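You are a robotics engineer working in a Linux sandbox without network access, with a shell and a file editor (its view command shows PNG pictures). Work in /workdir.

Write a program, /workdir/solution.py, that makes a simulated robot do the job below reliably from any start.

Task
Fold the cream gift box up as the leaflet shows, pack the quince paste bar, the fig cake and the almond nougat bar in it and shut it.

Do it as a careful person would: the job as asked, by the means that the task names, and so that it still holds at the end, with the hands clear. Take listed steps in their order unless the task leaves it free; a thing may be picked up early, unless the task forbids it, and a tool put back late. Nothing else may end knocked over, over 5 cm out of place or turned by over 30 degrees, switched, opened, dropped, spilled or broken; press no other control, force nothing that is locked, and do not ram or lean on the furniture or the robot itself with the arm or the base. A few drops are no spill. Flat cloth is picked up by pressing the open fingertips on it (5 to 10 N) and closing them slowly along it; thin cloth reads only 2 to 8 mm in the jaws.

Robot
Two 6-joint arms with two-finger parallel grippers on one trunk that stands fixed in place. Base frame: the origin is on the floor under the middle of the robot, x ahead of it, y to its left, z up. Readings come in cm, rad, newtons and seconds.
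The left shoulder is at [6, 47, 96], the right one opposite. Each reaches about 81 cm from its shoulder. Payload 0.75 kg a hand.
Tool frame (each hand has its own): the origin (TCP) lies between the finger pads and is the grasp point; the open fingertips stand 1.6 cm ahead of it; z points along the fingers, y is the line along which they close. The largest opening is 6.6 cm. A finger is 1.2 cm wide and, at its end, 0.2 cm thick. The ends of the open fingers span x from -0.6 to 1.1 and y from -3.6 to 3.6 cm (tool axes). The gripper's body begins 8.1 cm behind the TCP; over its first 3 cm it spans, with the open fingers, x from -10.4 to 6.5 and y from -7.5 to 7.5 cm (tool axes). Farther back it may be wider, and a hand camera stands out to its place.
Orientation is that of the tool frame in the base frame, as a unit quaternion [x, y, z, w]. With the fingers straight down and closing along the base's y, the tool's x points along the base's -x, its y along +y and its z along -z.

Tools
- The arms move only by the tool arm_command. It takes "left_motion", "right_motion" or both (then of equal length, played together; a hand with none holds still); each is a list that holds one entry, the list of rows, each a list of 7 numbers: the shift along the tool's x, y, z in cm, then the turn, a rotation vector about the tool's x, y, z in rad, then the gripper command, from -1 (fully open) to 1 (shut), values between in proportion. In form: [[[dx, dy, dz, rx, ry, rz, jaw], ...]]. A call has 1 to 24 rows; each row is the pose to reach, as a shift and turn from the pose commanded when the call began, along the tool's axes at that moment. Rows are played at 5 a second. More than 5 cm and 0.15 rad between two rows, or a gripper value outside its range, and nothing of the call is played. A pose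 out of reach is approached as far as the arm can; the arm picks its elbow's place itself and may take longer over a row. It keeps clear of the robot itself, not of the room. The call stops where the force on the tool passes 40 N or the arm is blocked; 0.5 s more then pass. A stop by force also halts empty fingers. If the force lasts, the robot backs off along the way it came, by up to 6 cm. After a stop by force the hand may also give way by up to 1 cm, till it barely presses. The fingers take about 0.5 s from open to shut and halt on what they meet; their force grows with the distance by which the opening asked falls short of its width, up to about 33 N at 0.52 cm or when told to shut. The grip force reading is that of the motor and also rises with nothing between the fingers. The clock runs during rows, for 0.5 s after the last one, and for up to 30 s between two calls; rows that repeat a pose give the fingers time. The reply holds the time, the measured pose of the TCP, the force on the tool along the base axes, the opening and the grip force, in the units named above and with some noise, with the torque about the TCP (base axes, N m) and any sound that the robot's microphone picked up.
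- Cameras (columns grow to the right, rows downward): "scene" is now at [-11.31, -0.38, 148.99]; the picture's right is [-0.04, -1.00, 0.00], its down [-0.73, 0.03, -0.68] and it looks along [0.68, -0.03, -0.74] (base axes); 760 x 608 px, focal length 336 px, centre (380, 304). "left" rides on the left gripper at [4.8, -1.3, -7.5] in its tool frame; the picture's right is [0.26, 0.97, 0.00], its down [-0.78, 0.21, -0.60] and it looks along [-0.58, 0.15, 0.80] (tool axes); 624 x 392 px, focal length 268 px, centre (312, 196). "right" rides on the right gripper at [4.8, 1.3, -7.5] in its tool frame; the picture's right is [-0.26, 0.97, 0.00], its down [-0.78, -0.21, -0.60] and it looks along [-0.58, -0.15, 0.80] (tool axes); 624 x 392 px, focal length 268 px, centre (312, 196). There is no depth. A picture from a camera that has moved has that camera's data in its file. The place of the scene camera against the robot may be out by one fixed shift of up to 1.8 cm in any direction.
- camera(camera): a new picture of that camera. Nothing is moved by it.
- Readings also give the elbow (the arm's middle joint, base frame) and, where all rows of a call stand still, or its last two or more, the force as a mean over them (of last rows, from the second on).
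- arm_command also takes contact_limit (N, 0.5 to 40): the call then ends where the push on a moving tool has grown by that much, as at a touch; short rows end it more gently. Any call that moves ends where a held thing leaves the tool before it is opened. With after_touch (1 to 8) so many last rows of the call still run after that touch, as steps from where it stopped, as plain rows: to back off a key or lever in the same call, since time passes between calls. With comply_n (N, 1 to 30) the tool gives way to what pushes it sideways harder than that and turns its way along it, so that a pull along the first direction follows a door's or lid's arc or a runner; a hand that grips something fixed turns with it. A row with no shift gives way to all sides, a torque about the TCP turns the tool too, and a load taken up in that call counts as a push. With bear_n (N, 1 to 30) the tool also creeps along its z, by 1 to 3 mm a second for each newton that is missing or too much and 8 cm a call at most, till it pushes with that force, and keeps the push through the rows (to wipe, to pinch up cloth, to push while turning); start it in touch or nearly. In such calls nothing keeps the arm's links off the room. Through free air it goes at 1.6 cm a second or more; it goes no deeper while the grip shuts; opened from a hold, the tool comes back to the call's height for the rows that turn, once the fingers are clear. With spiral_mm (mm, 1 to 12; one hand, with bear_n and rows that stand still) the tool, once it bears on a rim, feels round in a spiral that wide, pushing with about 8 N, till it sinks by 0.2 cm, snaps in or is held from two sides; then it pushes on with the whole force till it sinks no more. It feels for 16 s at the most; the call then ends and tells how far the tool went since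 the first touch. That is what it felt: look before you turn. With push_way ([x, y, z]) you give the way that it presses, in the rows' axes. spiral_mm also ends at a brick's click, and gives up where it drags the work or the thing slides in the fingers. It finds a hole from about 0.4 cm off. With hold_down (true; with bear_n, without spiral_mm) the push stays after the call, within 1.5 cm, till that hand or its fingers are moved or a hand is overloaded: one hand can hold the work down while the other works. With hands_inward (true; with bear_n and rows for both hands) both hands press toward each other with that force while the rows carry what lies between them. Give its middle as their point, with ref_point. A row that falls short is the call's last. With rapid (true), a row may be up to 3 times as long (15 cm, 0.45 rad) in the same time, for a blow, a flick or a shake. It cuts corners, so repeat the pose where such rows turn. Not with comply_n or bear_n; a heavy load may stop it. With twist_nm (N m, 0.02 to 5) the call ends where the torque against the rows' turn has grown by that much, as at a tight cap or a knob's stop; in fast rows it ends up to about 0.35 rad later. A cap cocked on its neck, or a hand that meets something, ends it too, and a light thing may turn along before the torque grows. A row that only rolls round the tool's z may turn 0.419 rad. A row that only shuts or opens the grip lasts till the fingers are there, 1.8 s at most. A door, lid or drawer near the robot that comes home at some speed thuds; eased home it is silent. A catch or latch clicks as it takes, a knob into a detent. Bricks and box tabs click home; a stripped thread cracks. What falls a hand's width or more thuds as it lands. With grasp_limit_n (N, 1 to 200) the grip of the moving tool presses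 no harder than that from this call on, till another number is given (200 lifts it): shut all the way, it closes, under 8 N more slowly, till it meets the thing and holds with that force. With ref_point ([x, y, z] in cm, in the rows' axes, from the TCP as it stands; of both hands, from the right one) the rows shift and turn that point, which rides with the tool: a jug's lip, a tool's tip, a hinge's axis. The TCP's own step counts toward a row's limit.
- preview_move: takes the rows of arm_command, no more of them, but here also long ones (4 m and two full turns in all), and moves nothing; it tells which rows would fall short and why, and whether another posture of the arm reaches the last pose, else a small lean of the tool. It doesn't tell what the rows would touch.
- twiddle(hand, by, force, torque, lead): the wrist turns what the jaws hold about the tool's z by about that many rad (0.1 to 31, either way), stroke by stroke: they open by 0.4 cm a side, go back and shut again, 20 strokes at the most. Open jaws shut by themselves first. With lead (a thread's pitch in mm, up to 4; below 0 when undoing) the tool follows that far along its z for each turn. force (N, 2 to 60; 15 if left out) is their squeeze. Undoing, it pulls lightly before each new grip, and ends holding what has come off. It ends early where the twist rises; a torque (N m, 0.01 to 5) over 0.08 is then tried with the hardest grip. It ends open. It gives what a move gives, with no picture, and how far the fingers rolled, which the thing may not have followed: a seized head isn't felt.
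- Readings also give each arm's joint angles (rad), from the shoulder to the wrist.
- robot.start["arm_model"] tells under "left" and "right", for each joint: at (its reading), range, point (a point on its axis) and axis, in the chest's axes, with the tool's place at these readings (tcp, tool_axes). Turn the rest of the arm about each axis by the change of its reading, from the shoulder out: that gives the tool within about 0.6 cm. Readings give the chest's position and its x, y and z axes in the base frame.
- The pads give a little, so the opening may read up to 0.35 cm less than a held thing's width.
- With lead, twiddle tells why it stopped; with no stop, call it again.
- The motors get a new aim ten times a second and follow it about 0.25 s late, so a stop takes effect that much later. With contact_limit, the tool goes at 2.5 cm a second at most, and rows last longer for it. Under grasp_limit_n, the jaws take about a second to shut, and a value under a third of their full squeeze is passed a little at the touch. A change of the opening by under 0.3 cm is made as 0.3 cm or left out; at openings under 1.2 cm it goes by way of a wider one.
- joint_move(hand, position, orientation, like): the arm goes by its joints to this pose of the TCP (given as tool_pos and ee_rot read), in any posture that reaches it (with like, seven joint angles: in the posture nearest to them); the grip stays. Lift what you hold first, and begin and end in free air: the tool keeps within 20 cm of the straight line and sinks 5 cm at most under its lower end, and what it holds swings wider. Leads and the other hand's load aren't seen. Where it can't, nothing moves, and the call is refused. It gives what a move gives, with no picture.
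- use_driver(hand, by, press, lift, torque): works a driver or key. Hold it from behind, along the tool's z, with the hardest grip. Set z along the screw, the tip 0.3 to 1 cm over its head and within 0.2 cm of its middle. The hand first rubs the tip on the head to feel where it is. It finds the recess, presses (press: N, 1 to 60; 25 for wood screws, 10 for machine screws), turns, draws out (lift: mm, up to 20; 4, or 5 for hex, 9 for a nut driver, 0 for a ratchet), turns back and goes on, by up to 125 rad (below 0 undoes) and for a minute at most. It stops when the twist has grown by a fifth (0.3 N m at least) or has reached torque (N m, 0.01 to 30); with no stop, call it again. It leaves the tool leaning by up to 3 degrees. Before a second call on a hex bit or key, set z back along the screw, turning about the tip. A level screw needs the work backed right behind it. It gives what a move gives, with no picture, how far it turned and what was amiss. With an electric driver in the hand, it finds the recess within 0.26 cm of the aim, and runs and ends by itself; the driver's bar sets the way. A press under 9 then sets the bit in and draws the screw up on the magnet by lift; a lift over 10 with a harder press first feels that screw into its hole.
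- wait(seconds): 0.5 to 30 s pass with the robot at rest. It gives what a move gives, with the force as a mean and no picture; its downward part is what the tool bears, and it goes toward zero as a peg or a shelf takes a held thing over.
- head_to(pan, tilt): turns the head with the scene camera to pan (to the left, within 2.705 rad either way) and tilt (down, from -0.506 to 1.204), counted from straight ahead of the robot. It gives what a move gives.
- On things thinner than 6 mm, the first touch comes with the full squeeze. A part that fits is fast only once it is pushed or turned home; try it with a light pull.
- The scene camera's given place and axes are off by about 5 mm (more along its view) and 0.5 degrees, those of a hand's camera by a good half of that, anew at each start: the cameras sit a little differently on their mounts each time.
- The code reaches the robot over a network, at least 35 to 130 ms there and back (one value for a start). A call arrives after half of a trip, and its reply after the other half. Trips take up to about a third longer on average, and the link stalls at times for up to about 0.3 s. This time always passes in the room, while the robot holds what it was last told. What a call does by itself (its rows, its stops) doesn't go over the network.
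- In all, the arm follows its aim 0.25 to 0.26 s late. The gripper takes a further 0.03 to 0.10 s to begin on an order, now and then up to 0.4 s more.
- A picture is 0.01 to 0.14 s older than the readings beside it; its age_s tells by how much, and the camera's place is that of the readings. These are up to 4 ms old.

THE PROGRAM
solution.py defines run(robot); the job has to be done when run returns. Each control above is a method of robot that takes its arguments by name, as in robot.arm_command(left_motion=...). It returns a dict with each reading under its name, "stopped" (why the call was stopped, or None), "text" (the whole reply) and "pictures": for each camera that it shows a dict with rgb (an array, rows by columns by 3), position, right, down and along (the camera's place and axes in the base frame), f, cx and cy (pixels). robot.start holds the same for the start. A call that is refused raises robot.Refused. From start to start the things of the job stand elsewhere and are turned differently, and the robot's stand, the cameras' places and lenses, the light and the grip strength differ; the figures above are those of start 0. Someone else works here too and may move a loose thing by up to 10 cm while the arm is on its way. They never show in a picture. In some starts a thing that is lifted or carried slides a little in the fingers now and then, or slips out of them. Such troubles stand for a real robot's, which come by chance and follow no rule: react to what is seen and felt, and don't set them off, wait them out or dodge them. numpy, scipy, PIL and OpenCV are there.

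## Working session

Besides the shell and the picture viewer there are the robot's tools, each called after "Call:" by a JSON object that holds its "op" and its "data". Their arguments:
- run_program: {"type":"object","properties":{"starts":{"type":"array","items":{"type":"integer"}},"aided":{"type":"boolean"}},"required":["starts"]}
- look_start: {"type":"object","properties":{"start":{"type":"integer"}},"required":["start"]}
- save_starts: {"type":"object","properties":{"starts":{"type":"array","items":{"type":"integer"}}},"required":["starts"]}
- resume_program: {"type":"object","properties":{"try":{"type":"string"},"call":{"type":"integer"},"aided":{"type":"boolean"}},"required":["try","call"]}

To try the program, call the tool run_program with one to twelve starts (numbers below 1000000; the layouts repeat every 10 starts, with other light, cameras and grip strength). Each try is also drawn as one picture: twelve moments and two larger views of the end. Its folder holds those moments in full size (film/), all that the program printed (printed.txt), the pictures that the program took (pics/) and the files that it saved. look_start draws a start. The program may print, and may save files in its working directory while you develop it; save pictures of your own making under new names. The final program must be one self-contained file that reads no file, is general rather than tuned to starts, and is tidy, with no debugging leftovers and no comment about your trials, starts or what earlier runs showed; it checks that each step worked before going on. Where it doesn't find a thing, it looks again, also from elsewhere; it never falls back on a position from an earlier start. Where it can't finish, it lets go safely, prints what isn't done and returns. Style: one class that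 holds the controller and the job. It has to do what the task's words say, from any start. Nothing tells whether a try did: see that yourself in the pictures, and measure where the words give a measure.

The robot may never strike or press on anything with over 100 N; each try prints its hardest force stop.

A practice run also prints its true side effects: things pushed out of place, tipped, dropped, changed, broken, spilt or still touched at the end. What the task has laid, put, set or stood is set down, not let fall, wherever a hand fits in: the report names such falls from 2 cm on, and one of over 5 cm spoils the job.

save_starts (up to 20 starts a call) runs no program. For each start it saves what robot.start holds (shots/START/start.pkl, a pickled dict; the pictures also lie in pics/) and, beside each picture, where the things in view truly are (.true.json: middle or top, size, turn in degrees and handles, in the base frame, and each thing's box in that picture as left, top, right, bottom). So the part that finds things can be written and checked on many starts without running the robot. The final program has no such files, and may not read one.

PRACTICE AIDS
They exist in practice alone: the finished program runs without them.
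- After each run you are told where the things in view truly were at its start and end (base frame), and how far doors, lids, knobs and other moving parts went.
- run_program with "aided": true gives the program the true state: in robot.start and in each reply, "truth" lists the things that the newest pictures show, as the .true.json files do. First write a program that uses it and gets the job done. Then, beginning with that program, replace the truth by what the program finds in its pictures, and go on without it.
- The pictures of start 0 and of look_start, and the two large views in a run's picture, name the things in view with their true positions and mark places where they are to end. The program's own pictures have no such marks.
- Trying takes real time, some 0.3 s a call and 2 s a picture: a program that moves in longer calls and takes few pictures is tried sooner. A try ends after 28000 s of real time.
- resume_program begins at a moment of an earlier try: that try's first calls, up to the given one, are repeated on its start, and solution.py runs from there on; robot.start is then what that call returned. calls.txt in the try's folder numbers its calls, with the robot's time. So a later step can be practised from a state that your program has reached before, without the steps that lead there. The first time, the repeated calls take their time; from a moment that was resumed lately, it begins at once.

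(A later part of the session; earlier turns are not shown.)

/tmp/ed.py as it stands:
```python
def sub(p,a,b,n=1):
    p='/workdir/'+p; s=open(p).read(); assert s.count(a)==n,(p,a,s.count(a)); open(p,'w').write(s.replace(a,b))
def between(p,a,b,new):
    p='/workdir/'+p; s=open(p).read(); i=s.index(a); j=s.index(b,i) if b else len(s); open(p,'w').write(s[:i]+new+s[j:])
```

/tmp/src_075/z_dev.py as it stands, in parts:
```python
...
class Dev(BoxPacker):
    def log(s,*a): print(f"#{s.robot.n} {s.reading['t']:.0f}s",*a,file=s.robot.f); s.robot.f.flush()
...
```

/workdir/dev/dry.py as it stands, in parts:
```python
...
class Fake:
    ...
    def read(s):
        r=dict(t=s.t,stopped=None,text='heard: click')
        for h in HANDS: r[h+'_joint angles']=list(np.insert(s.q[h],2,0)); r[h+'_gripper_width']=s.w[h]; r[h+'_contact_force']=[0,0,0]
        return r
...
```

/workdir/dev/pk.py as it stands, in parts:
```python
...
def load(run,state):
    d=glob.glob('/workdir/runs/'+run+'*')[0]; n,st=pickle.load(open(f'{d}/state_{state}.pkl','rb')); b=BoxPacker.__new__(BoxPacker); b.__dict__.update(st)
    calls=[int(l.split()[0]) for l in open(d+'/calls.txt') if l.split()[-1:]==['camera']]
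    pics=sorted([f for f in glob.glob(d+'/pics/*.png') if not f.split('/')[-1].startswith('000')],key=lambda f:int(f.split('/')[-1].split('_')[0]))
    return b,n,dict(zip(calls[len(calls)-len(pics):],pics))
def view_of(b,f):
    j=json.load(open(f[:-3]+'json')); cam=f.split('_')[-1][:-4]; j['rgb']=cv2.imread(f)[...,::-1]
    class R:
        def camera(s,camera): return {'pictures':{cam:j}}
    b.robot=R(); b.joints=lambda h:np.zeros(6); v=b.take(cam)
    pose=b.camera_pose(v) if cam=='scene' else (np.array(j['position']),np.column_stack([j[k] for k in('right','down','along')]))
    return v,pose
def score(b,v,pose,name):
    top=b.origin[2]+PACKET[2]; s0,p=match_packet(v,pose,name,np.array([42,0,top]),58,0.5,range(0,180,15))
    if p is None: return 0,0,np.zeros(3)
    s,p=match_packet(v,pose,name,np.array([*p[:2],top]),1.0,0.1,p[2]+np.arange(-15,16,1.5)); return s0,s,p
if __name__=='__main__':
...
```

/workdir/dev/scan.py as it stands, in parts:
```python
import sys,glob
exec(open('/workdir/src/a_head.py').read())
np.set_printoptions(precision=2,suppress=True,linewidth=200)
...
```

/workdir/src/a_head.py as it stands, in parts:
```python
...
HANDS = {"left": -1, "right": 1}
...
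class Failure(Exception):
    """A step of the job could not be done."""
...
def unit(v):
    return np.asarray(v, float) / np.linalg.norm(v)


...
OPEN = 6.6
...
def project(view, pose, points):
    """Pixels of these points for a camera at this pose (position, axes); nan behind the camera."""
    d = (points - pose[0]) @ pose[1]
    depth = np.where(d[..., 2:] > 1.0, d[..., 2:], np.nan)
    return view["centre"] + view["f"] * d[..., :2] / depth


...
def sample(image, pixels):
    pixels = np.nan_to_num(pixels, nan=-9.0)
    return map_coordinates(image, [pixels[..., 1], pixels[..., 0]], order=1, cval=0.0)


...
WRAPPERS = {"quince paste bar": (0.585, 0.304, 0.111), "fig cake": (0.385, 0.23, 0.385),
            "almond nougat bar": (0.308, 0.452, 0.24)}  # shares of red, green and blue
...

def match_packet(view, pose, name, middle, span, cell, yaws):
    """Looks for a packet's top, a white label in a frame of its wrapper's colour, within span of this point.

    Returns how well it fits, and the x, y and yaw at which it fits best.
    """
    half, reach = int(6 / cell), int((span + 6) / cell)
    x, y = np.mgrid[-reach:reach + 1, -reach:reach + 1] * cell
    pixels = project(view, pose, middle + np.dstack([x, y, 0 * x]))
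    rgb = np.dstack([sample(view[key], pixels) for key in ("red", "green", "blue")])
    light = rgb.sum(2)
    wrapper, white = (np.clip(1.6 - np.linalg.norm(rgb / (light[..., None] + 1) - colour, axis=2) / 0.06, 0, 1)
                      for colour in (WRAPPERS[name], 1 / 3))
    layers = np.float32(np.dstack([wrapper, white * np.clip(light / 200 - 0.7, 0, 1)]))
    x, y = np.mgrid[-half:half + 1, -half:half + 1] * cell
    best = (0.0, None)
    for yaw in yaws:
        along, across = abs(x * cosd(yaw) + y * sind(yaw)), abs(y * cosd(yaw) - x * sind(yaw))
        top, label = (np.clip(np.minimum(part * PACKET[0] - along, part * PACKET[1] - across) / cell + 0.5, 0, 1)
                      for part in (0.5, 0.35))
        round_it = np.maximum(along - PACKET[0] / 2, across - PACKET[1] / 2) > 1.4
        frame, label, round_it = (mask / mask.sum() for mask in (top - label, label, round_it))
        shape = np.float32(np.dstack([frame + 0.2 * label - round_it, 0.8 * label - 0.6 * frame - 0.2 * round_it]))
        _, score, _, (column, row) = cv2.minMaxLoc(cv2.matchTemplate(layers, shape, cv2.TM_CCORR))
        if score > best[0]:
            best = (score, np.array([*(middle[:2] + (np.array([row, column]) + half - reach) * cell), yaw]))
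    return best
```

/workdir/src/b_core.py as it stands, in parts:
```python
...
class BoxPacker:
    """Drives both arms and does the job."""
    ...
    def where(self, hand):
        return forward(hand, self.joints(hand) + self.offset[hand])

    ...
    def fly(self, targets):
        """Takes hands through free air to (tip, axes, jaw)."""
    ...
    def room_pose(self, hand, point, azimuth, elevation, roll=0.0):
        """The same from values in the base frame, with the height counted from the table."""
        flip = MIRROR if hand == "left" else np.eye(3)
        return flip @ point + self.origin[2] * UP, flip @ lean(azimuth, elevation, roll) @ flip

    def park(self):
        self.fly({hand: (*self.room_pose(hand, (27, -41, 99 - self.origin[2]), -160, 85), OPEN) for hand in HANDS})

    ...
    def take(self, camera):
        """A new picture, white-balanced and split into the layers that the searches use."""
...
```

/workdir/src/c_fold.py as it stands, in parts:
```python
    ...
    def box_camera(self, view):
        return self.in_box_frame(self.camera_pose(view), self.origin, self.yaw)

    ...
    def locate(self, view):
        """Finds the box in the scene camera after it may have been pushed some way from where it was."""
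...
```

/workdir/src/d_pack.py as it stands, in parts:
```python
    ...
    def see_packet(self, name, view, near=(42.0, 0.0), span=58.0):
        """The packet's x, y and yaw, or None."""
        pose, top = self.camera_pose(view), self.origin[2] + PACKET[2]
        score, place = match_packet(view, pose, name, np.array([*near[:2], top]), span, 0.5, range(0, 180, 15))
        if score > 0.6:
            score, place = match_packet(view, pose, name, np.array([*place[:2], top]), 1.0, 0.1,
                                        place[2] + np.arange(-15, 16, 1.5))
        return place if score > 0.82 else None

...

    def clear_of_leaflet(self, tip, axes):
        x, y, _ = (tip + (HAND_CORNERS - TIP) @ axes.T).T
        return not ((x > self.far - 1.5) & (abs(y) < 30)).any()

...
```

```bash
cd /workdir; for s in 10 13 16 17 18 19; do echo "== $s"; sed -n '/MARK raising_left_side/,/MARK latching_left/p' runs/076_start$s/log.txt | cut -c1-190; done
```

```text
== 10
#314 505s MARK raising_left_side
#319 512s    pinched 0.17 front:73 box [37.7, -0.2, 74.6] -90.0 tilt 4 F [ 2  2 -2] [-7  5 -7]
#322 515s    held front:90 back:65 box [37.8, -0.3, 74.1] -90.0 F [ 1  2 -1] [ 0  0 13]
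#327 524s    upright [-11.62  -1.56   5.66] Louter:90 Ltop:4 Linner:2 front:91 back:~63 box [37.8, -0.3, 74.1] -90.0 F [-4 -4  3] [ 5 -3 11]
#334 530s    level [-9.85 -1.36  4.72] 0.22 Louter:90 Ltop:51 Linner:20 front:91 back:~62 box [37.8, -0.3, 74.1] -90.0 F [ 0  0 12] [ 0 -1 11]
#337 534s    let go front:81 back:65 Louter:90 Ltop:50 box [37.8, -0.3, 74.1] -90.0 F [ 0  0 11] [ 0  0 -5]
#343 542s    touch front:~77 back:~63 Rfe:77 Rbe:77 box [37.8, -0.3, 74.1] -90.0 F [ 1  0 11] [ 2 -3 11]
#345 544s    drawn front:80 back:~64 Rfe:77 Rbe:86 box [37.8, -0.3, 74.1] -90.0 F [ 0  0 10] [ 4 -2 14]
#347 546s    pressed front:~82 back:~78 Rfe:82 Rbe:89 box [37.8, -0.3, 74.1] -90.0 F [0 0 6] [ 5 -4 20]
#349 550s    top [-9.56 -1.51  2.68] Louter:88 Ltop:98 Linner:39 front:91 back:~83 box [37.9, -0.3, 74.1] -90.0 F [ 1  0 22] [ 5 -5 18]
#351 553s    turned [-10.58  -1.94   4.17] Louter:88 Ltop:98 Linner:42 front:~86 back:~83 box [37.8, -0.2, 74.1] -90.0 F [-4 -2  4] [ 3 -4 17]
#353 557s    astride Louter:89 Ltop:98 Linner:60 front:92 back:87 box [37.8, -0.2, 74.1] -90.0 F [2 0 4] [ 3 -5 17]
#356 559s    squeezed 0.90 Louter:90 Ltop:70 Linner:110 front:92 back:87 box [38.0, -0.1, 74.2] -90.0 F [ 2  1 -4] [ 2 -2 15]
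#359 563s    gripped 0.90 [-10.18  -1.46   2.36] Louter:90 Ltop:72 Linner:109 front:92 back:~82 box [37.9, -0.1, 74.5] -90.0 tilt 2 F [ 4  0 -6] [ 2 -2 15]
   #361 TEXT ['heard: click, click']
#362 568s    slid 0.93 [-10.25  -1.7    1.6 ] Louter:90 Ltop:80 Linner:100 front:92 back:~87 box [37.8, 0.0, 74.1] -89.0 F [3 2 9] [ 2 -3 17]
#365 572s    released Louter:90 Ltop:80 Linner:99 front:92 back:~86 box [37.8, 0.0, 74.2] -89.0 tilt 1 F [ 1  1 -5] [ 1 -3 16]
#372 580s    INSPECT at [37.9  0. ] err [0.15 0.01] 0.6 front:93/? back:88/? Rbe:81/72 Louter:88/90
#372 580s MARK latching_left_side
== 13
#286 426s MARK raising_left_side
#291 434s    pinched 0.20 front:73 box [36.6, 0.2, 74.7] -90.0 tilt 5 F [1 1 0] [-5  4 -6]
#294 436s    held front:91 back:65 box [36.5, 0.2, 74.1] -89.0 F [1 1 0] [ 1 -1  9]
#299 446s    upright [-11.58  -1.59   5.3 ] Louter:90 Ltop:5 Linner:3 front:92 back:~63 box [36.5, 0.2, 74.1] -89.0 F [-5 -4  4] [ 5 -2 14]
#306 452s    level [-9.95 -1.2   4.68] 0.27 Louter:90 Ltop:53 Linner:14 front:92 back:~63 box [36.9, 0.0, 74.1] -91.0 F [ 0 -2 14] [-1  0 11]
#309 455s    let go front:81 back:65 Louter:90 Ltop:53 box [36.9, -0.1, 74.1] -91.0 F [ 0 -2 14] [ 0  0 -5]
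#315 463s    touch front:~76 back:~64 Rfe:77 Rbe:80 box [36.9, -0.1, 74.1] -91.0 F [ 0 -2 13] [ 2 -3 10]
#317 465s    drawn front:81 back:66 Rfe:77 Rbe:90 box [36.9, -0.1, 74.1] -91.0 F [ 0  0 12] [ 2 -2 15]
#319 467s    pressed front:81 back:~80 Rfe:78 Rbe:94 box [36.9, -0.1, 74.1] -91.0 F [0 1 6] [ 1 -3 17]
   #320 TEXT ['stopped in row 8 (left hand): the force on the tool passed its limit at 40 N (the readings are from after the stop); the commanded pose is now the measured one']
#321 469s    top [-9.87 -1.23  3.56] Louter:86 Ltop:82 Linner:9 front:82 back:~88 box [36.9, 0.0, 74.1] -91.0 F [3 1 2] [ 1 -3  1]
#323 472s    turned [-10.68  -1.16   5.04] Louter:90 Ltop:89 Linner:35 front:84 back:~84 box [36.9, 0.0, 74.1] -91.0 F [-2  0  9] [ 1 -2  1]
#325 476s    astride Louter:89 Ltop:96 Linner:57 front:85 back:~84 box [36.8, 1.0, 74.1] -91.0 F [1 0 4] [0 0 1]
#328 478s    squeezed 0.90 Louter:90 Ltop:68 Linner:112 front:84 back:~82 box [37.2, 0.4, 74.2] -89.0 F [ 8  5 -3] [ 0 -2  1]
#331 482s    gripped 0.87 [-10.1   -1.56   2.45] Louter:90 Ltop:68 Linner:112 front:83 back:~81 box [37.1, 0.4, 74.5] -89.0 tilt 2 F [ 3  2 -6] [0 0 1]
#334 488s    slid 0.90 [-10.41  -1.78   1.65] Louter:90 Ltop:79 Linner:101 front:92 back:~83 box [37.0, 0.6, 74.1] -88.0 F [ 4  1 10] [ 1 -1 19]
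#337 491s    gripped 0.87 [-10.22  -1.73   2.55] Louter:90 Ltop:79 Linner:101 front:91 back:~79 box [37.0, 0.6, 74.6] -89.0 tilt 3 F [ 3  2 -5] [ 2 -2 18]
   #338 TEXT ['heard: click, click']
#339 493s    slid 0.90 [-10.46  -2.04   1.58] Louter:90 Ltop:80 Linner:100 front:92 back:~82 box [36.9, 0.7, 74.1] -88.0 F [-1 -2 18] [ 0  0 16]
#342 497s    released Louter:90 Ltop:80 Linner:99 front:~86 back:~84 box [36.9, 0.7, 74.4] -88.0 tilt 1 F [ 0  0 -4] [ 1  0 16]
#349 505s    INSPECT at [37.4  0.3] err [ 0.5 -0.4] 0.3 front:91/? Rfe:88/60 back:85/? Louter:88/90
#349 505s MARK latching_left_side
== 16
#288 418s MARK raising_left_side
#293 425s    pinched 0.17 front:74 box [36.8, 0.1, 74.5] -89.0 tilt 3 F [1 2 0] [-6  4 -5]
#296 428s    held front:90 back:65 box [37.0, 0.0, 74.1] -90.0 F [1 0 0] [-2  2 12]
#301 437s    upright [-11.75  -1.33   5.28] Louter:90 Ltop:3 Linner:1 front:91 back:~63 box [37.0, 0.0, 74.1] -90.0 F [-4 -5  5] [ 4 -3 15]
#308 442s    level [-10.08  -1.26   4.61] 0.29 Louter:90 Ltop:53 Linner:13 front:91 back:~62 box [37.1, -0.1, 74.1] -91.0 F [ 0 -3 13] [-1  1 13]
#311 446s    let go front:81 back:65 Louter:90 Ltop:53 box [37.1, -0.1, 74.1] -90.0 F [ 0 -3 13] [ 1  0 -5]
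#317 454s    touch front:~79 back:~62 Rfe:80 Rbe:82 box [37.1, -0.1, 74.1] -90.0 F [ 0 -1 12] [ 3 -5 13]
#319 455s    drawn front:~78 back:66 Rfe:80 Rbe:87 box [37.1, -0.1, 74.1] -90.0 F [ 0 -1 13] [ 4 -3 16]
#321 457s    pressed front:~80 back:~79 Rfe:82 Rbe:94 box [37.1, -0.1, 74.1] -90.0 F [0 0 6] [ 4 -8 23]
#323 461s    top [-9.78 -1.28  2.75] Louter:88 Ltop:99 Linner:32 front:~86 back:~86 box [37.3, -0.1, 74.1] -90.0 F [ 0  0 26] [ 3 -5 19]
#325 464s    turned [-10.7   -1.78   4.04] Louter:88 Ltop:98 Linner:42 front:~87 back:~87 box [37.2, 0.1, 74.1] -89.0 F [-4 -3  5] [ 3 -4 17]
#327 467s    astride Louter:89 Ltop:98 Linner:61 front:91 back:92 box [37.4, 0.1, 74.1] -90.0 F [0 0 3] [ 1 -3 18]
#330 470s    squeezed 0.90 Louter:90 Ltop:69 Linner:111 front:92 back:~86 box [37.7, 0.3, 74.2] -91.0 F [ 6  3 -2] [ 3 -3 17]
#333 474s    gripped 0.90 [-10.37  -1.3    2.22] Louter:90 Ltop:70 Linner:110 front:92 back:~88 box [37.6, 0.4, 74.5] -90.0 tilt 2 F [ 3  1 -5] [ 2 -2 17]
   #335 TEXT ['heard: click, click']
#336 479s    slid 0.90 [-10.51  -1.63   1.31] Louter:90 Ltop:80 Linner:100 front:91 back:~87 box [37.5, 0.5, 74.1] -89.0 F [ 3  1 10] [ 3 -4 17]
#339 482s    released Louter:90 Ltop:80 Linner:99 front:~86 back:~87 box [37.5, 0.5, 74.2] -89.0 F [ 1  0 -5] [ 4 -2 17]
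#346 490s    INSPECT at [37.7  0.4] err [ 0.16 -0.12] -0.2 front:90/? Rfe:77/62 back:89/? Louter:89/90
#346 490s MARK latching_left_side
== 17
#276 424s MARK raising_left_side
#281 431s    pinched 0.20 front:74 box [37.2, 0.1, 74.6] -89.0 tilt 4 F [2 4 0] [-7  4 -6]
#284 434s    held front:90 back:66 box [37.4, 0.1, 74.1] -89.0 F [ 2  3 -1] [ 5 -2 14]
#289 444s    upright [-11.66  -1.63   5.42] Louter:90 Ltop:2 Linner:1 front:91 back:~63 box [37.4, 0.1, 74.1] -89.0 F [-4 -3  3] [ 6 -2 15]
#296 450s    level [-9.93 -1.51  4.54] 0.35 Louter:90 Ltop:54 Linner:12 front:92 back:~64 box [37.6, 0.0, 74.1] -90.0 F [ 0 -1 10] [ 2 -1 16]
#299 453s    let go front:82 back:66 Louter:90 Ltop:54 box [37.6, -0.1, 74.1] -90.0 F [ 0 -2 12] [ 0  0 -5]
#305 462s    touch front:~79 back:~64 Rfe:80 Rbe:77 box [37.6, -0.1, 74.1] -90.0 F [ 0 -1 11] [ 2 -1 14]
#307 464s    drawn front:~78 back:~70 Rfe:94 Rbe:93 box [37.6, -0.1, 74.1] -90.0 F [ 0  0 10] [ 2  0 19]
#309 466s    pressed front:~84 back:~83 Rfe:94 Rbe:95 box [37.6, -0.1, 74.1] -90.0 F [0 0 8] [ 5 -7 22]
#311 470s    top [-9.72 -1.51  2.71] Louter:88 Ltop:99 Linner:26 front:~87 back:~85 box [37.6, 0.0, 74.1] -90.0 F [ 1  0 24] [ 8 -9 22]
#313 473s    turned [-10.63  -1.88   4.44] Louter:88 Ltop:97 Linner:35 front:~82 back:~87 box [37.6, 0.1, 74.1] -89.0 F [-1 -1  6] [ 5 -5 20]
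#315 476s    astride Louter:89 Ltop:98 Linner:62 front:~82 back:92 box [37.6, 0.1, 74.1] -89.0 F [3 0 4] [ 5 -5 20]
#318 479s    squeezed 0.96 Louter:90 Ltop:69 Linner:111 front:~80 back:~87 box [37.6, 0.5, 74.2] -90.0 F [ 1  0 -1] [ 1 -2 18]
#321 483s    gripped 0.89 [-10.35  -1.68   2.11] Louter:90 Ltop:70 Linner:110 front:~79 back:~87 box [37.6, 0.5, 74.3] -90.0 tilt 1 F [10  5 -7] [ 1 -1 19]
   #323 TEXT ['heard: click, click']
#324 489s    slid 0.92 [-10.5   -1.79   1.41] Louter:90 Ltop:80 Linner:100 front:~87 back:~86 box [37.5, 0.6, 74.1] -90.0 F [2 1 7] [ 6 -8 23]
#327 492s    released Louter:90 Ltop:80 Linner:99 front:~86 back:92 box [37.5, 0.6, 74.2] -90.0 F [ 4  3 -4] [ 5 -7 22]
#334 501s    INSPECT at [37.   0.1] err [-0.51 -0.52] 0.1 front:91/? Rfe:87/62 back:90/? Rbe:77/69 Louter:88/90
#334 501s MARK latching_left_side
== 18
#285 454s MARK raising_left_side
#290 462s    pinched 0.17 front:73 box [37.0, -0.4, 74.6] -90.0 tilt 5 F [ 2  3 -1] [-6  4 -6]
#293 465s    held front:91 back:65 box [36.7, -0.6, 74.1] -90.0 F [ 2  3 -1] [ 0 -1  8]
#298 475s    upright [-11.52  -1.53   5.41] Louter:90 Ltop:2 Linner:1 front:91 back:~63 box [36.7, -0.6, 74.1] -90.0 F [-5 -5  4] [ 5 -4  9]
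#305 481s    level [-9.7  -1.54  4.74] 0.38 Louter:90 Ltop:53 Linner:17 front:91 back:~64 box [36.9, -0.6, 74.1] -91.0 F [ 0 -1 12] [-2  1  9]
#308 485s    let go front:80 back:65 Louter:89 Ltop:52 box [36.9, -0.7, 74.1] -91.0 F [ 0 -2 13] [-1  0 -5]
#314 493s    touch front:~74 back:66 Rfe:79 Rbe:80 box [36.9, -0.7, 74.1] -91.0 F [ 0 -1 11] [ 2 -4 12]
#316 495s    drawn front:78 back:66 Rfe:79 Rbe:90 box [36.9, -0.7, 74.1] -91.0 F [ 0 -2 10] [ 3 -2 13]
#318 497s    pressed front:~78 back:84 Rfe:80 Rbe:93 box [36.9, -0.7, 74.1] -91.0 F [0 0 6] [ 5 -6 20]
#320 501s    top [-9.56 -1.66  2.75] Louter:88 Ltop:98 Linner:42 front:~83 back:~85 box [36.9, -0.5, 74.1] -90.0 F [ 0 -1 24] [ 5 -7 19]
#322 504s    turned [-10.71  -1.81   4.2 ] Louter:88 Ltop:96 Linner:47 front:~81 back:92 box [36.9, -0.3, 74.1] -90.0 F [-4 -3  6] [ 2 -4 17]
#324 508s    astride Louter:89 Ltop:97 Linner:62 front:~81 back:92 box [36.9, -0.3, 74.1] -90.0 F [5 0 4] [ 2 -3 15]
   #325 TEXT ['stopped in row 2 (left hand): the held thing left the tool; the commanded pose is now the measured one']
#327 511s    squeezed 0.90 Louter:90 Ltop:69 Linner:111 front:83 back:~82 box [37.1, -0.3, 74.2] -89.0 F [ 7  3 -3] [1 0 1]
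#330 515s    gripped 0.90 [-10.06  -1.66   2.43] Louter:90 Ltop:71 Linner:109 front:83 back:83 box [36.9, -0.2, 74.5] -89.0 tilt 2 F [ 7  4 -5] [1 0 0]
   #332 TEXT ['heard: click, click']
#333 521s    slid 0.92 [-10.36  -1.88   1.44] Louter:90 Ltop:80 Linner:100 front:89 back:~84 box [36.8, 0.1, 74.1] -88.0 F [ 2  0 11] [ 3 -4  3]
#336 524s    released Louter:90 Ltop:80 Linner:99 front:~84 back:~86 box [36.8, 0.1, 74.1] -88.0 F [ 0  0 -5] [ 3 -3  3]
#343 533s    INSPECT at [37.1  0.3] err [0.35 0.25] 0.3 front:92/? Rfe:82/61 back:87/? Louter:87/90
#343 533s MARK latching_left_side
== 19
#284 422s MARK raising_left_side
#289 429s    pinched 0.20 front:73 box [37.6, 0.0, 74.7] -90.0 tilt 5 F [1 2 0] [-6  6 -6]
#292 432s    held front:91 back:64 box [37.4, -0.5, 74.1] -90.0 F [ 1  1 -2] [0 0 9]
#297 441s    upright [-11.37  -1.57   5.45] Louter:90 Ltop:5 Linner:3 front:91 back:~63 box [37.4, -0.5, 74.1] -90.0 F [-5 -3  4] [ 3 -1  8]
#304 446s    level [-9.65 -1.45  4.64] 0.44 Louter:90 Ltop:52 Linner:15 front:91 back:~61 box [37.5, -0.6, 74.1] -91.0 F [ 1 -1 11] [-1  0 10]
#307 449s    let go front:80 back:64 Louter:89 Ltop:51 box [37.5, -0.7, 74.1] -91.0 F [ 0 -2 11] [ 0  0 -5]
#313 457s    touch front:~75 back:~63 Rfe:77 Rbe:78 box [37.5, -0.7, 74.1] -91.0 F [ 0 -1 11] [ 1 -1  9]
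#315 460s    drawn front:~75 back:64 Rfe:77 Rbe:84 box [37.5, -0.7, 74.1] -91.0 F [ 0 -1 11] [ 4 -3 13]
#317 461s    pressed front:~73 back:~77 Rfe:77 Rbe:90 box [37.5, -0.6, 74.1] -91.0 F [0 0 6] [ 2 -4 18]
#319 465s    top [-9.46 -1.41  3.09] Louter:90 Ltop:64 Linner:58 front:~77 back:~84 box [37.6, -0.6, 74.1] -90.0 F [ 0  0 27] [ 5 -7 15]
#321 468s    turned [-10.66  -1.73   4.33] Louter:88 Ltop:62 Linner:80 front:~76 back:~88 box [37.7, -0.4, 74.1] -90.0 F [-1  0  5] [ 4 -5 13]
#323 471s    astride Louter:89 Ltop:58 Linner:100 front:80 back:~88 box [37.7, -0.3, 74.1] -90.0 F [1 0 5] [ 3 -4 12]
#326 474s    squeezed 0.90 Louter:90 Ltop:61 Linner:119 front:82 back:~88 box [37.9, -0.1, 74.2] -90.0 F [ 7  2 -3] [ 2 -5 12]
#329 478s    gripped 0.90 [-10.17  -1.52   2.26] Louter:90 Ltop:64 Linner:116 front:82 back:~86 box [37.8, -0.1, 74.5] -90.0 tilt 2 F [ 7  4 -5] [ 2 -3 11]
#332 483s    slid 0.90 [-10.41  -1.73   1.45] Louter:90 Ltop:66 Linner:114 front:83 back:~87 box [37.8, 0.0, 74.1] -89.0 F [ 3  1 10] [ 5 -8 13]
#335 486s    gripped 0.86 [-10.47  -1.66   2.23] Louter:90 Ltop:66 Linner:114 front:82 back:~86 box [37.8, 0.2, 74.6] -89.0 tilt 2 F [ 6  4 -6] [ 5 -6 12]
#338 491s    slid 0.90 [-10.55  -1.89   1.38] Louter:90 Ltop:68 Linner:112 front:~85 back:~86 box [37.7, 0.3, 74.1] -89.0 F [-1  0 16] [ 5 -5 13]
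#341 495s    gripped 0.86 [-10.58  -1.71   2.19] Louter:90 Ltop:67 Linner:113 front:84 back:~88 box [37.9, 0.4, 74.7] -89.0 tilt 3 F [ 5  1 -5] [ 3 -4 12]
#344 501s    slid 0.90 [-10.8   -2.     1.06] Louter:90 Ltop:69 Linner:111 front:89 back:~86 box [37.7, 0.5, 74.1] -88.0 F [-1 -2 20] [ 4 -4 15]
#347 504s    gripped 0.86 [-10.76  -1.61   2.16] Louter:90 Ltop:68 Linner:112 front:84 back:~88 box [38.0, 0.6, 74.8] -89.0 tilt 4 F [ 2  1 -5] [ 2 -5 13]
#350 510s    slid 0.90 [-10.93  -1.91   0.81] Louter:90 Ltop:68 Linner:112 front:88 back:~87 box [37.8, 0.7, 74.1] -89.0 F [ 3  1 16] [ 3 -4 12]
#353 514s    released Louter:89 Ltop:64 Linner:76 front:~79 back:~88 box [37.9, 0.7, 74.3] -89.0 tilt 1 F [ 1  1 -6] [ 2 -4 11]
#360 522s    INSPECT at [37.8  0.9] err [-0.14  0.19] 0.8 front:81/? Rfe:75/59 back:90/? Louter:89/89 Ltop:15/64 Linner:120/67
#360 522s MARK latching_left_side_failed
```

```bash
cd /workdir; cp -r src /tmp/src_076; python3 - <<'E'
exec(open('/tmp/ed.py').read())
sub('src/a_head.py','''def match_packet(view''','''def colours(view, pose, points):
    """The shares of red, green and blue that the view shows at these points, and their brightness."""
    pixels = project(view, pose, points)
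    rgb = np.stack([sample(view[key], pixels) for key in ("red", "green", "blue")], -1)
    light = rgb.sum(-1)
    return rgb / (light[..., None] + 1), light


def has_hue(name, shares, light):
    """Which of these colours may be the packet's wrapper, in glare or in shade."""
    tint, wanted = shares - 1 / 3, np.array(WRAPPERS[name]) - 1 / 3
    along = tint @ unit(wanted)
    return (light > 60) & (along > 0.35 * np.linalg.norm(wanted)) & (along > 0.85 * np.linalg.norm(tint, axis=-1))


def match_packet(view''')
between('src/a_head.py','''    pixels = project(view, pose, middle + np.dstack''','''    x, y = np.mgrid[-half''','''    shares, light = colours(view, pose, middle + np.dstack([x, y, 0 * x]))
    wrapper, white = (np.clip(1.6 - np.linalg.norm(shares - colour, axis=2) / 0.06, 0, 1) for colour in (WRAPPERS[name], 1 / 3))
    layers = np.float32(np.dstack([wrapper, white * np.clip(light / 200 - 0.7, 0, 1), has_hue(name, shares, light)]))
    layers[(middle[0] + x > far) & (abs(middle[1] + y) < 32)] = 0
''')
sub('src/a_head.py','''def match_packet(view, pose, name, middle, span, cell, yaws):''','''def match_packet(view, pose, name, middle, span, cell, yaws, far):''')
sub('src/a_head.py','''    Returns how well it fits, and the x, y and yaw at which it fits best.''','''    The leaflet, which begins at x = far, is left out. Returns how well it fits, and its x, y and yaw.''')
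sub('src/a_head.py','''- 0.2 * round_it]))''','''- 0.2 * round_it,
                                      0.5 * frame]))''')
between('src/d_pack.py','''        score, place = match_packet(view, pose, name, np.array([*near''','''    def clear_of_leaflet''','''        score, place = match_packet(view, pose, name, np.array([*near[:2], top]), span, 0.5, range(0, 180, 15), self.far)
        if score > 0.9:
            score, place = match_packet(view, pose, name, np.array([*place[:2], top]), 1.0, 0.1,
                                        place[2] + np.arange(-15, 16, 1.5), self.far)
        return place if score > 1.12 else None

    def find_packets(self, names):
        """Finds these packets on the table with the scene camera; for one that is hidden, the hands go and look as well."""
        found = {}
        for spot in (None, (27, -42), (38, -22), (48, -36), (24, -26)):
            if spot:
                self.fly({hand: (*self.room_pose(hand, (*spot, 25), -165, 80), OPEN) for hand in HANDS})
            for camera in ("scene", *HANDS) if spot else ("scene",):
                view = self.take(camera)
                places = {name: self.see_packet(name, view) for name in names if name not in found}
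                found.update({name: place for name, place in places.items() if place is not None})
                if len(found) == len(names):
                    return found
        raise Failure(" and ".join(f"the {name}" for name in names if name not in found) + " cannot be found")

    def look_into_box(self):
        """The u of each packet whose wrapper shows in the opening of the box."""
        self.park()
        view = self.take("scene")
        self.locate(view)
        u, v = np.mgrid[-9:9:0.2, -5:5:0.2]
        seen = colours(view, self.box_camera(view), np.dstack([u, v, 0 * u + 5.3]))
        return {name: u[mask].mean() for name in WRAPPERS if (mask := has_hue(name, *seen)).mean() > 0.03}

''')
E
sed -i 's/range(0,180,15))$/range(0,180,15),getattr(b,"far",66))/; s/p\[2\]+np.arange(-15,16,1.5)); return/p[2]+np.arange(-15,16,1.5),getattr(b,"far",66)); return/' dev/pk.py
cat > dev/pk4.py <<'E'
import sys; A=sys.argv[1:]; sys.argv=['x']
exec(open('/workdir/dev/pk.py').read().split("if __name__")[0])
FAR=[73.5,67.5,62.5,65.5,65.5,66,63.5,67.5,68.5,64.5]
for s in range(30):
    d=f'/workdir/shots/{s}/pics/000_scene'; T=json.load(open(d+'.true.json')); T=T if isinstance(T,list) else T['things']
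    b=BoxPacker.__new__(BoxPacker); b.white={}; b.mount_error={'scene':np.zeros(6)}; b.origin=np.array([0,0,74.]); b.far=FAR[s%10]
    v,pose=view_of(b,d+'.png'); out=[]
    for nm in WRAPPERS:
        s0,sc,p=score(b,v,pose,nm); t=[t for t in T if t['name']==nm]
        ok=t and np.hypot(*(p[:2]-t[0]['centre'][:2]))<3
        w=dict(v)
        if t:
            x0,y0,x1,y1=t[0]['box']
            for k in('red','green','blue'): w[k]=v[k].copy(); w[k][y0-3:y1+3,x0-3:x1+3]=np.median(v[k][v['wood']>0.5])
        f0,fc,q=score(b,w,pose,nm)
        out.append(f'{nm[:3]} {"" if ok else "XX"}{s0:.2f} {sc:.2f} false {f0:.2f} {fc:.2f} {np.int32(q[:2])}'.ljust(42))
    print(s,'|'.join(out))
E
python3 dev/pk4.py;  python3 dev/pk.py 076_start17 432 447 467 470 478
```

```text
0 qui 1.62 1.69 false 0.72 0.76 [52 43]     |fig 1.54 1.67 false 0.66 0.72 [41 31]     |alm 1.51 1.64 false 1.16 1.18 [ 25 -38]   
1 qui 1.57 1.65 false 0.85 0.87 [61 44]     |fig 1.56 1.62 false 0.67 0.72 [33 30]     |alm 1.60 1.83 false 0.67 0.72 [33 30]     
2 qui 1.57 1.64 false 0.71 0.72 [54 29]     |fig 1.51 1.62 false 0.69 0.75 [28 31]     |alm 1.70 1.93 false 0.69 0.75 [28 31]     
3 qui 1.36 1.42 false 0.70 0.71 [35 42]     |fig 1.56 1.74 false 0.64 0.70 [ 23 -28]   |alm 1.43 1.55 false 0.62 0.66 [34 41]     
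4 qui 1.43 1.45 false 0.95 0.96 [56 43]     |fig 1.09 1.16 false 0.64 0.69 [ 37 -28]   |alm 1.56 1.75 false 0.62 0.72 [37 33]     
5 qui 1.48 1.53 false 0.95 0.95 [79 34]     |fig 1.54 1.66 false 0.68 0.73 [44 40]     |alm 1.69 1.85 false 0.68 0.73 [44 40]     
6 qui 1.51 1.63 false 1.22 1.23 [77 35]     |fig 1.51 1.58 false 0.68 0.74 [ 45 -32]   |alm 1.68 1.94 false 0.63 0.68 [54 33]     
7 qui 1.47 1.60 false 0.81 0.82 [59 38]     |fig 1.35 1.47 false 0.66 0.74 [ 29 -39]   |alm 1.74 1.96 false 0.64 0.67 [46 31]     
8 qui 1.55 1.67 false 0.71 0.71 [ 62 -23]   |fig 1.44 1.52 false 0.66 0.74 [28 29]     |alm 1.65 1.83 false 0.66 0.74 [28 29]     
9 qui 1.55 1.64 false 0.84 0.86 [50 35]     |fig 1.27 1.37 false 0.67 0.73 [ 42 -28]   |alm 1.71 1.91 false 0.66 0.71 [30 34]     
10 qui 1.50 1.55 false 0.88 0.91 [70 41]     |fig 1.44 1.55 false 0.66 0.74 [40 31]     |alm 1.54 1.65 false 0.86 0.93 [ 24 -38]   
11 qui 1.61 1.69 false 0.73 0.75 [44 34]     |fig 1.55 1.67 false 0.67 0.71 [32 30]     |alm 1.62 1.87 false 0.67 0.71 [32 30]     
12 qui 1.51 1.61 false 0.99 1.03 [56 41]     |fig 1.52 1.60 false 0.70 0.74 [ 26 -26]   |alm 1.77 1.95 false 0.65 0.71 [28 33]     
13 qui 1.35 1.40 false 1.02 1.04 [81 39]     |fig 1.37 1.62 false 0.63 0.73 [ 23 -27]   |alm 1.45 1.75 false 0.62 0.72 [55 35]     
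14 qui 1.49 1.48 false 0.88 0.90 [58 44]     |fig 1.22 1.37 false 0.67 0.71 [ 38 -28]   |alm 1.72 1.79 false 0.62 0.64 [49 36]     
15 qui 1.43 1.46 false 0.82 0.82 [77 34]     |fig 1.56 1.67 false 0.65 0.69 [45 39]     |alm 1.62 1.81 false 0.65 0.69 [45 39]     
16 qui 1.48 1.56 false 1.06 1.07 [79 34]     |fig 1.28 1.34 false 0.67 0.71 [ 44 -32]   |alm 1.72 1.87 false 0.64 0.70 [37 35]     
17 qui 1.37 1.44 false 0.89 0.90 [60 39]     |fig 0.99 1.04 false 0.66 0.70 [37 34]     |alm 1.54 1.72 false 0.66 0.70 [37 34]     
18 qui 1.55 1.68 false 0.67 0.70 [ 65 -15]   |fig 1.32 1.34 false 0.66 0.73 [29 29]     |alm 1.74 1.93 false 0.66 0.73 [29 29]     
19 qui 1.45 1.54 false 0.79 0.80 [54 36]     |fig 1.38 1.45 false 0.63 0.69 [ 43 -29]   |alm 1.57 1.77 false 0.63 0.74 [31 34]     
20 qui 1.56 1.60 false 0.81 0.82 [68 57]     |fig 1.42 1.52 false 0.66 0.74 [39 30]     |alm 1.55 1.65 false 1.34 1.37 [23 44]     
21 qui 1.42 1.53 false 0.75 0.76 [ 61 -18]   |fig 1.53 1.64 false 0.67 0.74 [33 30]     |alm 1.58 1.81 false 0.67 0.74 [33 30]     
22 qui 1.53 1.58 false 0.93 0.96 [55 38]     |fig 1.41 1.51 false 0.68 0.73 [ 26 -28]   |alm 1.68 1.94 false 0.65 0.69 [27 30]     
23 qui 1.45 1.51 false 0.72 0.74 [81 40]     |fig 1.50 1.74 false 0.67 0.74 [56 34]     |alm 1.46 1.58 false 0.67 0.74 [56 34]     
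24 qui 1.59 1.68 false 0.76 0.78 [46 36]     |fig 1.53 1.72 false 0.66 0.71 [ 37 -28]   |alm 1.75 1.84 false 0.65 0.67 [47 37]     
25 qui 1.42 1.47 false 0.97 0.99 [75 34]     |fig 1.43 1.56 false 0.65 0.71 [ 43 -26]   |alm 1.70 1.84 false 0.64 0.71 [44 40]     
26 qui 1.45 1.60 false 1.18 1.20 [80 34]     |fig 1.36 1.48 false 0.67 0.74 [ 44 -32]   |alm 1.86 2.02 false 0.65 0.70 [53 33]     
27 qui 1.59 1.67 false 0.82 0.83 [62 40]     |fig 1.43 1.61 false 0.66 0.72 [ 30 -37]   |alm 1.73 1.89 false 0.65 0.71 [37 35]     
28 qui 1.44 1.50 false 0.80 0.82 [61 41]     |fig 1.49 1.54 false 0.67 0.71 [ 39 -28]   |alm 1.70 1.86 false 0.64 0.71 [29 29]     
29 qui 1.49 1.62 false 0.83 0.83 [52 36]     |fig 1.29 1.38 false 0.63 0.69 [ 42 -29]   |alm 1.62 1.77 false 0.62 0.63 [51 35]     
432 458_scene.png | qui 1.37 1.43 [35.8 46.  54. ] | fig 0.72 0.69 [37.5  5.9  0. ] | alm 1.46 1.63 [ 34.4 -46.6 129. ]
447 473_left.png | qui 1.79 2.02 [35.5 46.7 52.5] | fig 0.71 0.80 [ 37.8   6.8 180. ] | alm 0.63 0.74 [35.5 46.8 52.5]
467 493_scene.png | qui 1.02 1.13 [37.2  0.7 -3. ] | fig 0.79 0.86 [37.5  6.  -1.5] | alm 1.47 1.64 [ 34.4 -46.6 129. ]
470 496_left.png | qui 0.92 0.92 [81.1 35.3 21. ] | fig 1.09 1.17 [37.8  6.8 -1.5] | alm 0.52 0.53 [37.9  6.8 -1.5]
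478 504_left.png | qui 0.96 0.97 [83.4 34.9 15. ] | fig 0.42 0.42 [100.9 -34.5  75. ] | alm 0.42 0.42 [100.9 -34.5  75. ]
```

```bash
cd /workdir; python3 - <<'E'
exec(open('/tmp/ed.py').read())
sub('src/a_head.py','''    layers[(middle[0] + x > far) & (abs(middle[1] + y) < 32)] = 0
''','''    layers[middle[0] + x > np.where(abs(middle[1] + y) < 32, far, 72)] = 0
''')
sub('src/a_head.py','''0.5 * frame]))''','''0.5 * frame - 0.2 * round_it]))''')
sub('src/a_head.py','''(along > 0.35 * np.linalg.norm(wanted)) & (along > 0.85 *''','''(along > 0.3 * np.linalg.norm(wanted)) & (along > 0.78 *''')
sub('src/d_pack.py','score > 0.9:','score > 0.8:')
sub('src/d_pack.py','score > 1.12','score > 0.97')
E
python3 dev/pk4.py | awk '{print}' | python3 -c "
import sys,re
R={}
for l in sys.stdin:
    for m in re.finditer(r'(qui|fig|alm) (XX)?([\d.]+) ([\d.]+) false ([\d.]+) ([\d.]+) \[(.*?)\]',l): R.setdefault(m[1],[]).append((float(m[4]),float(m[6]),l.split()[0],m[7],m[2]))
for k,v in R.items(): print(k,'true',sorted((a[0],a[2]) for a in v)[:4],'false',sorted((a[1],a[2],a[3]) for a in v)[-5:])
"
cat > dev/pk5.py <<'E'
import sys; A=sys.argv[1:]; sys.argv=['x']
exec(open('/workdir/dev/pk.py').read().split("if __name__")[0])
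for s in (10,13,16,17,18):
    run=f'076_start{s}'; b,n,P=load(run,'latching_right_side'); L=open(f'/workdir/runs/{run}/log.txt').read()
    import re
    cs=[int(m) for m in re.findall(r'#(\d+) \d+s carry',L) if int(m)>n]
    for c in [n]+cs:
        k=min(k for k in P if k>c+1 and 'scene' in P[k]); v,pose=view_of(b,P[k]); b.locate(v)
        u,w=np.mgrid[-9:9:0.2,-5:5:0.2]; seen=colours(v,b.box_camera(v),np.dstack([u,w,0*u+5.3]))
        print(s,k,b.origin.round(1),*[f'{nm[:3]} {m.mean():.3f} u{u[m].mean() if m.any() else 0:.1f}' for nm in WRAPPERS for m in [has_hue(nm,*seen)]])
E
python3 dev/pk5.py
```

```text
qui true [(1.22, '13'), (1.23, '3'), (1.26, '17'), (1.27, '4')] false [(0.8, '10', '69 40'), (0.82, '13', '55 51'), (0.84, '6', '68 34'), (0.86, '26', '56 50'), (0.98, '12', ' 69 -56')]
fig true [(1.08, '17'), (1.23, '4'), (1.35, '18'), (1.38, '16')] false [(0.74, '26', ' 44 -32'), (0.74, '6', ' 45 -32'), (0.74, '7', ' 29 -39'), (0.74, '8', '28 29'), (0.75, '2', '28 31')]
alm true [(1.58, '3'), (1.61, '23'), (1.65, '0'), (1.66, '20')] false [(0.74, '8', '28 29'), (0.75, '2', '28 31'), (0.93, '10', ' 24 -38'), (1.18, '0', ' 25 -38'), (1.35, '20', '23 44')]
10 463 [38.  0. 74.] qui 0.000 u0.0 fig 0.000 u0.0 alm 0.000 u0.0
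10 482 [37.7  0.6 74. ] qui 0.113 u-4.8 fig 0.000 u0.0 alm 0.000 u0.0
10 501 [37.7  0.7 74. ] qui 0.138 u-4.7 fig 0.073 u0.3 alm 0.000 u0.0
10 520 [37.5  0.2 74. ] qui 0.128 u-4.7 fig 0.078 u-0.1 alm 0.111 u4.7
13 428 [37.6 -0.  74.1] qui 0.000 u0.0 fig 0.000 u0.0 alm 0.000 u0.0
13 447 [37.3  0.5 74.1] qui 0.000 u0.0 fig 0.047 u-4.7 alm 0.000 u0.0
13 550 [37.3  0.6 74.1] qui 0.124 u0.1 fig 0.054 u-4.7 alm 0.000 u0.0
13 569 [37.2  0.2 74.1] qui 0.143 u-0.2 fig 0.061 u-4.6 alm 0.102 u4.8
16 437 [37.3 -0.1 74.1] qui 0.000 u0.0 fig 0.000 u0.0 alm 0.000 u0.0
16 456 [37.1  0.3 74.1] qui 0.126 u-4.8 fig 0.000 u0.0 alm 0.000 u0.0
16 475 [37.1  0.4 74.1] qui 0.142 u-4.8 fig 0.040 u-0.2 alm 0.000 u0.0
16 510 [36.9 -0.1 74.1] qui 0.137 u-4.8 fig 0.053 u-0.4 alm 0.115 u4.9
17 413 [37.   0.2 74.2] qui 0.000 u0.0 fig 0.000 u0.0 alm 0.000 u0.0
17 432 [36.8  0.7 74.2] qui 0.000 u0.0 fig 0.035 u-4.2 alm 0.000 u0.0
17 467 [36.8  0.7 74.2] qui 0.124 u-0.4 fig 0.043 u-4.4 alm 0.000 u0.0
18 436 [37.3 -0.  74.1] qui 0.000 u0.0 fig 0.000 u0.0 alm 0.000 u0.0
18 455 [37.   0.6 74.1] qui 0.104 u-4.9 fig 0.000 u0.0 alm 0.000 u0.0
18 474 [37.   0.7 74.1] qui 0.122 u-5.0 fig 0.065 u0.0 alm 0.000 u0.0
18 493 [36.7  0.2 74.1] qui 0.116 u-5.2 fig 0.077 u-0.6 alm 0.120 u4.9
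```

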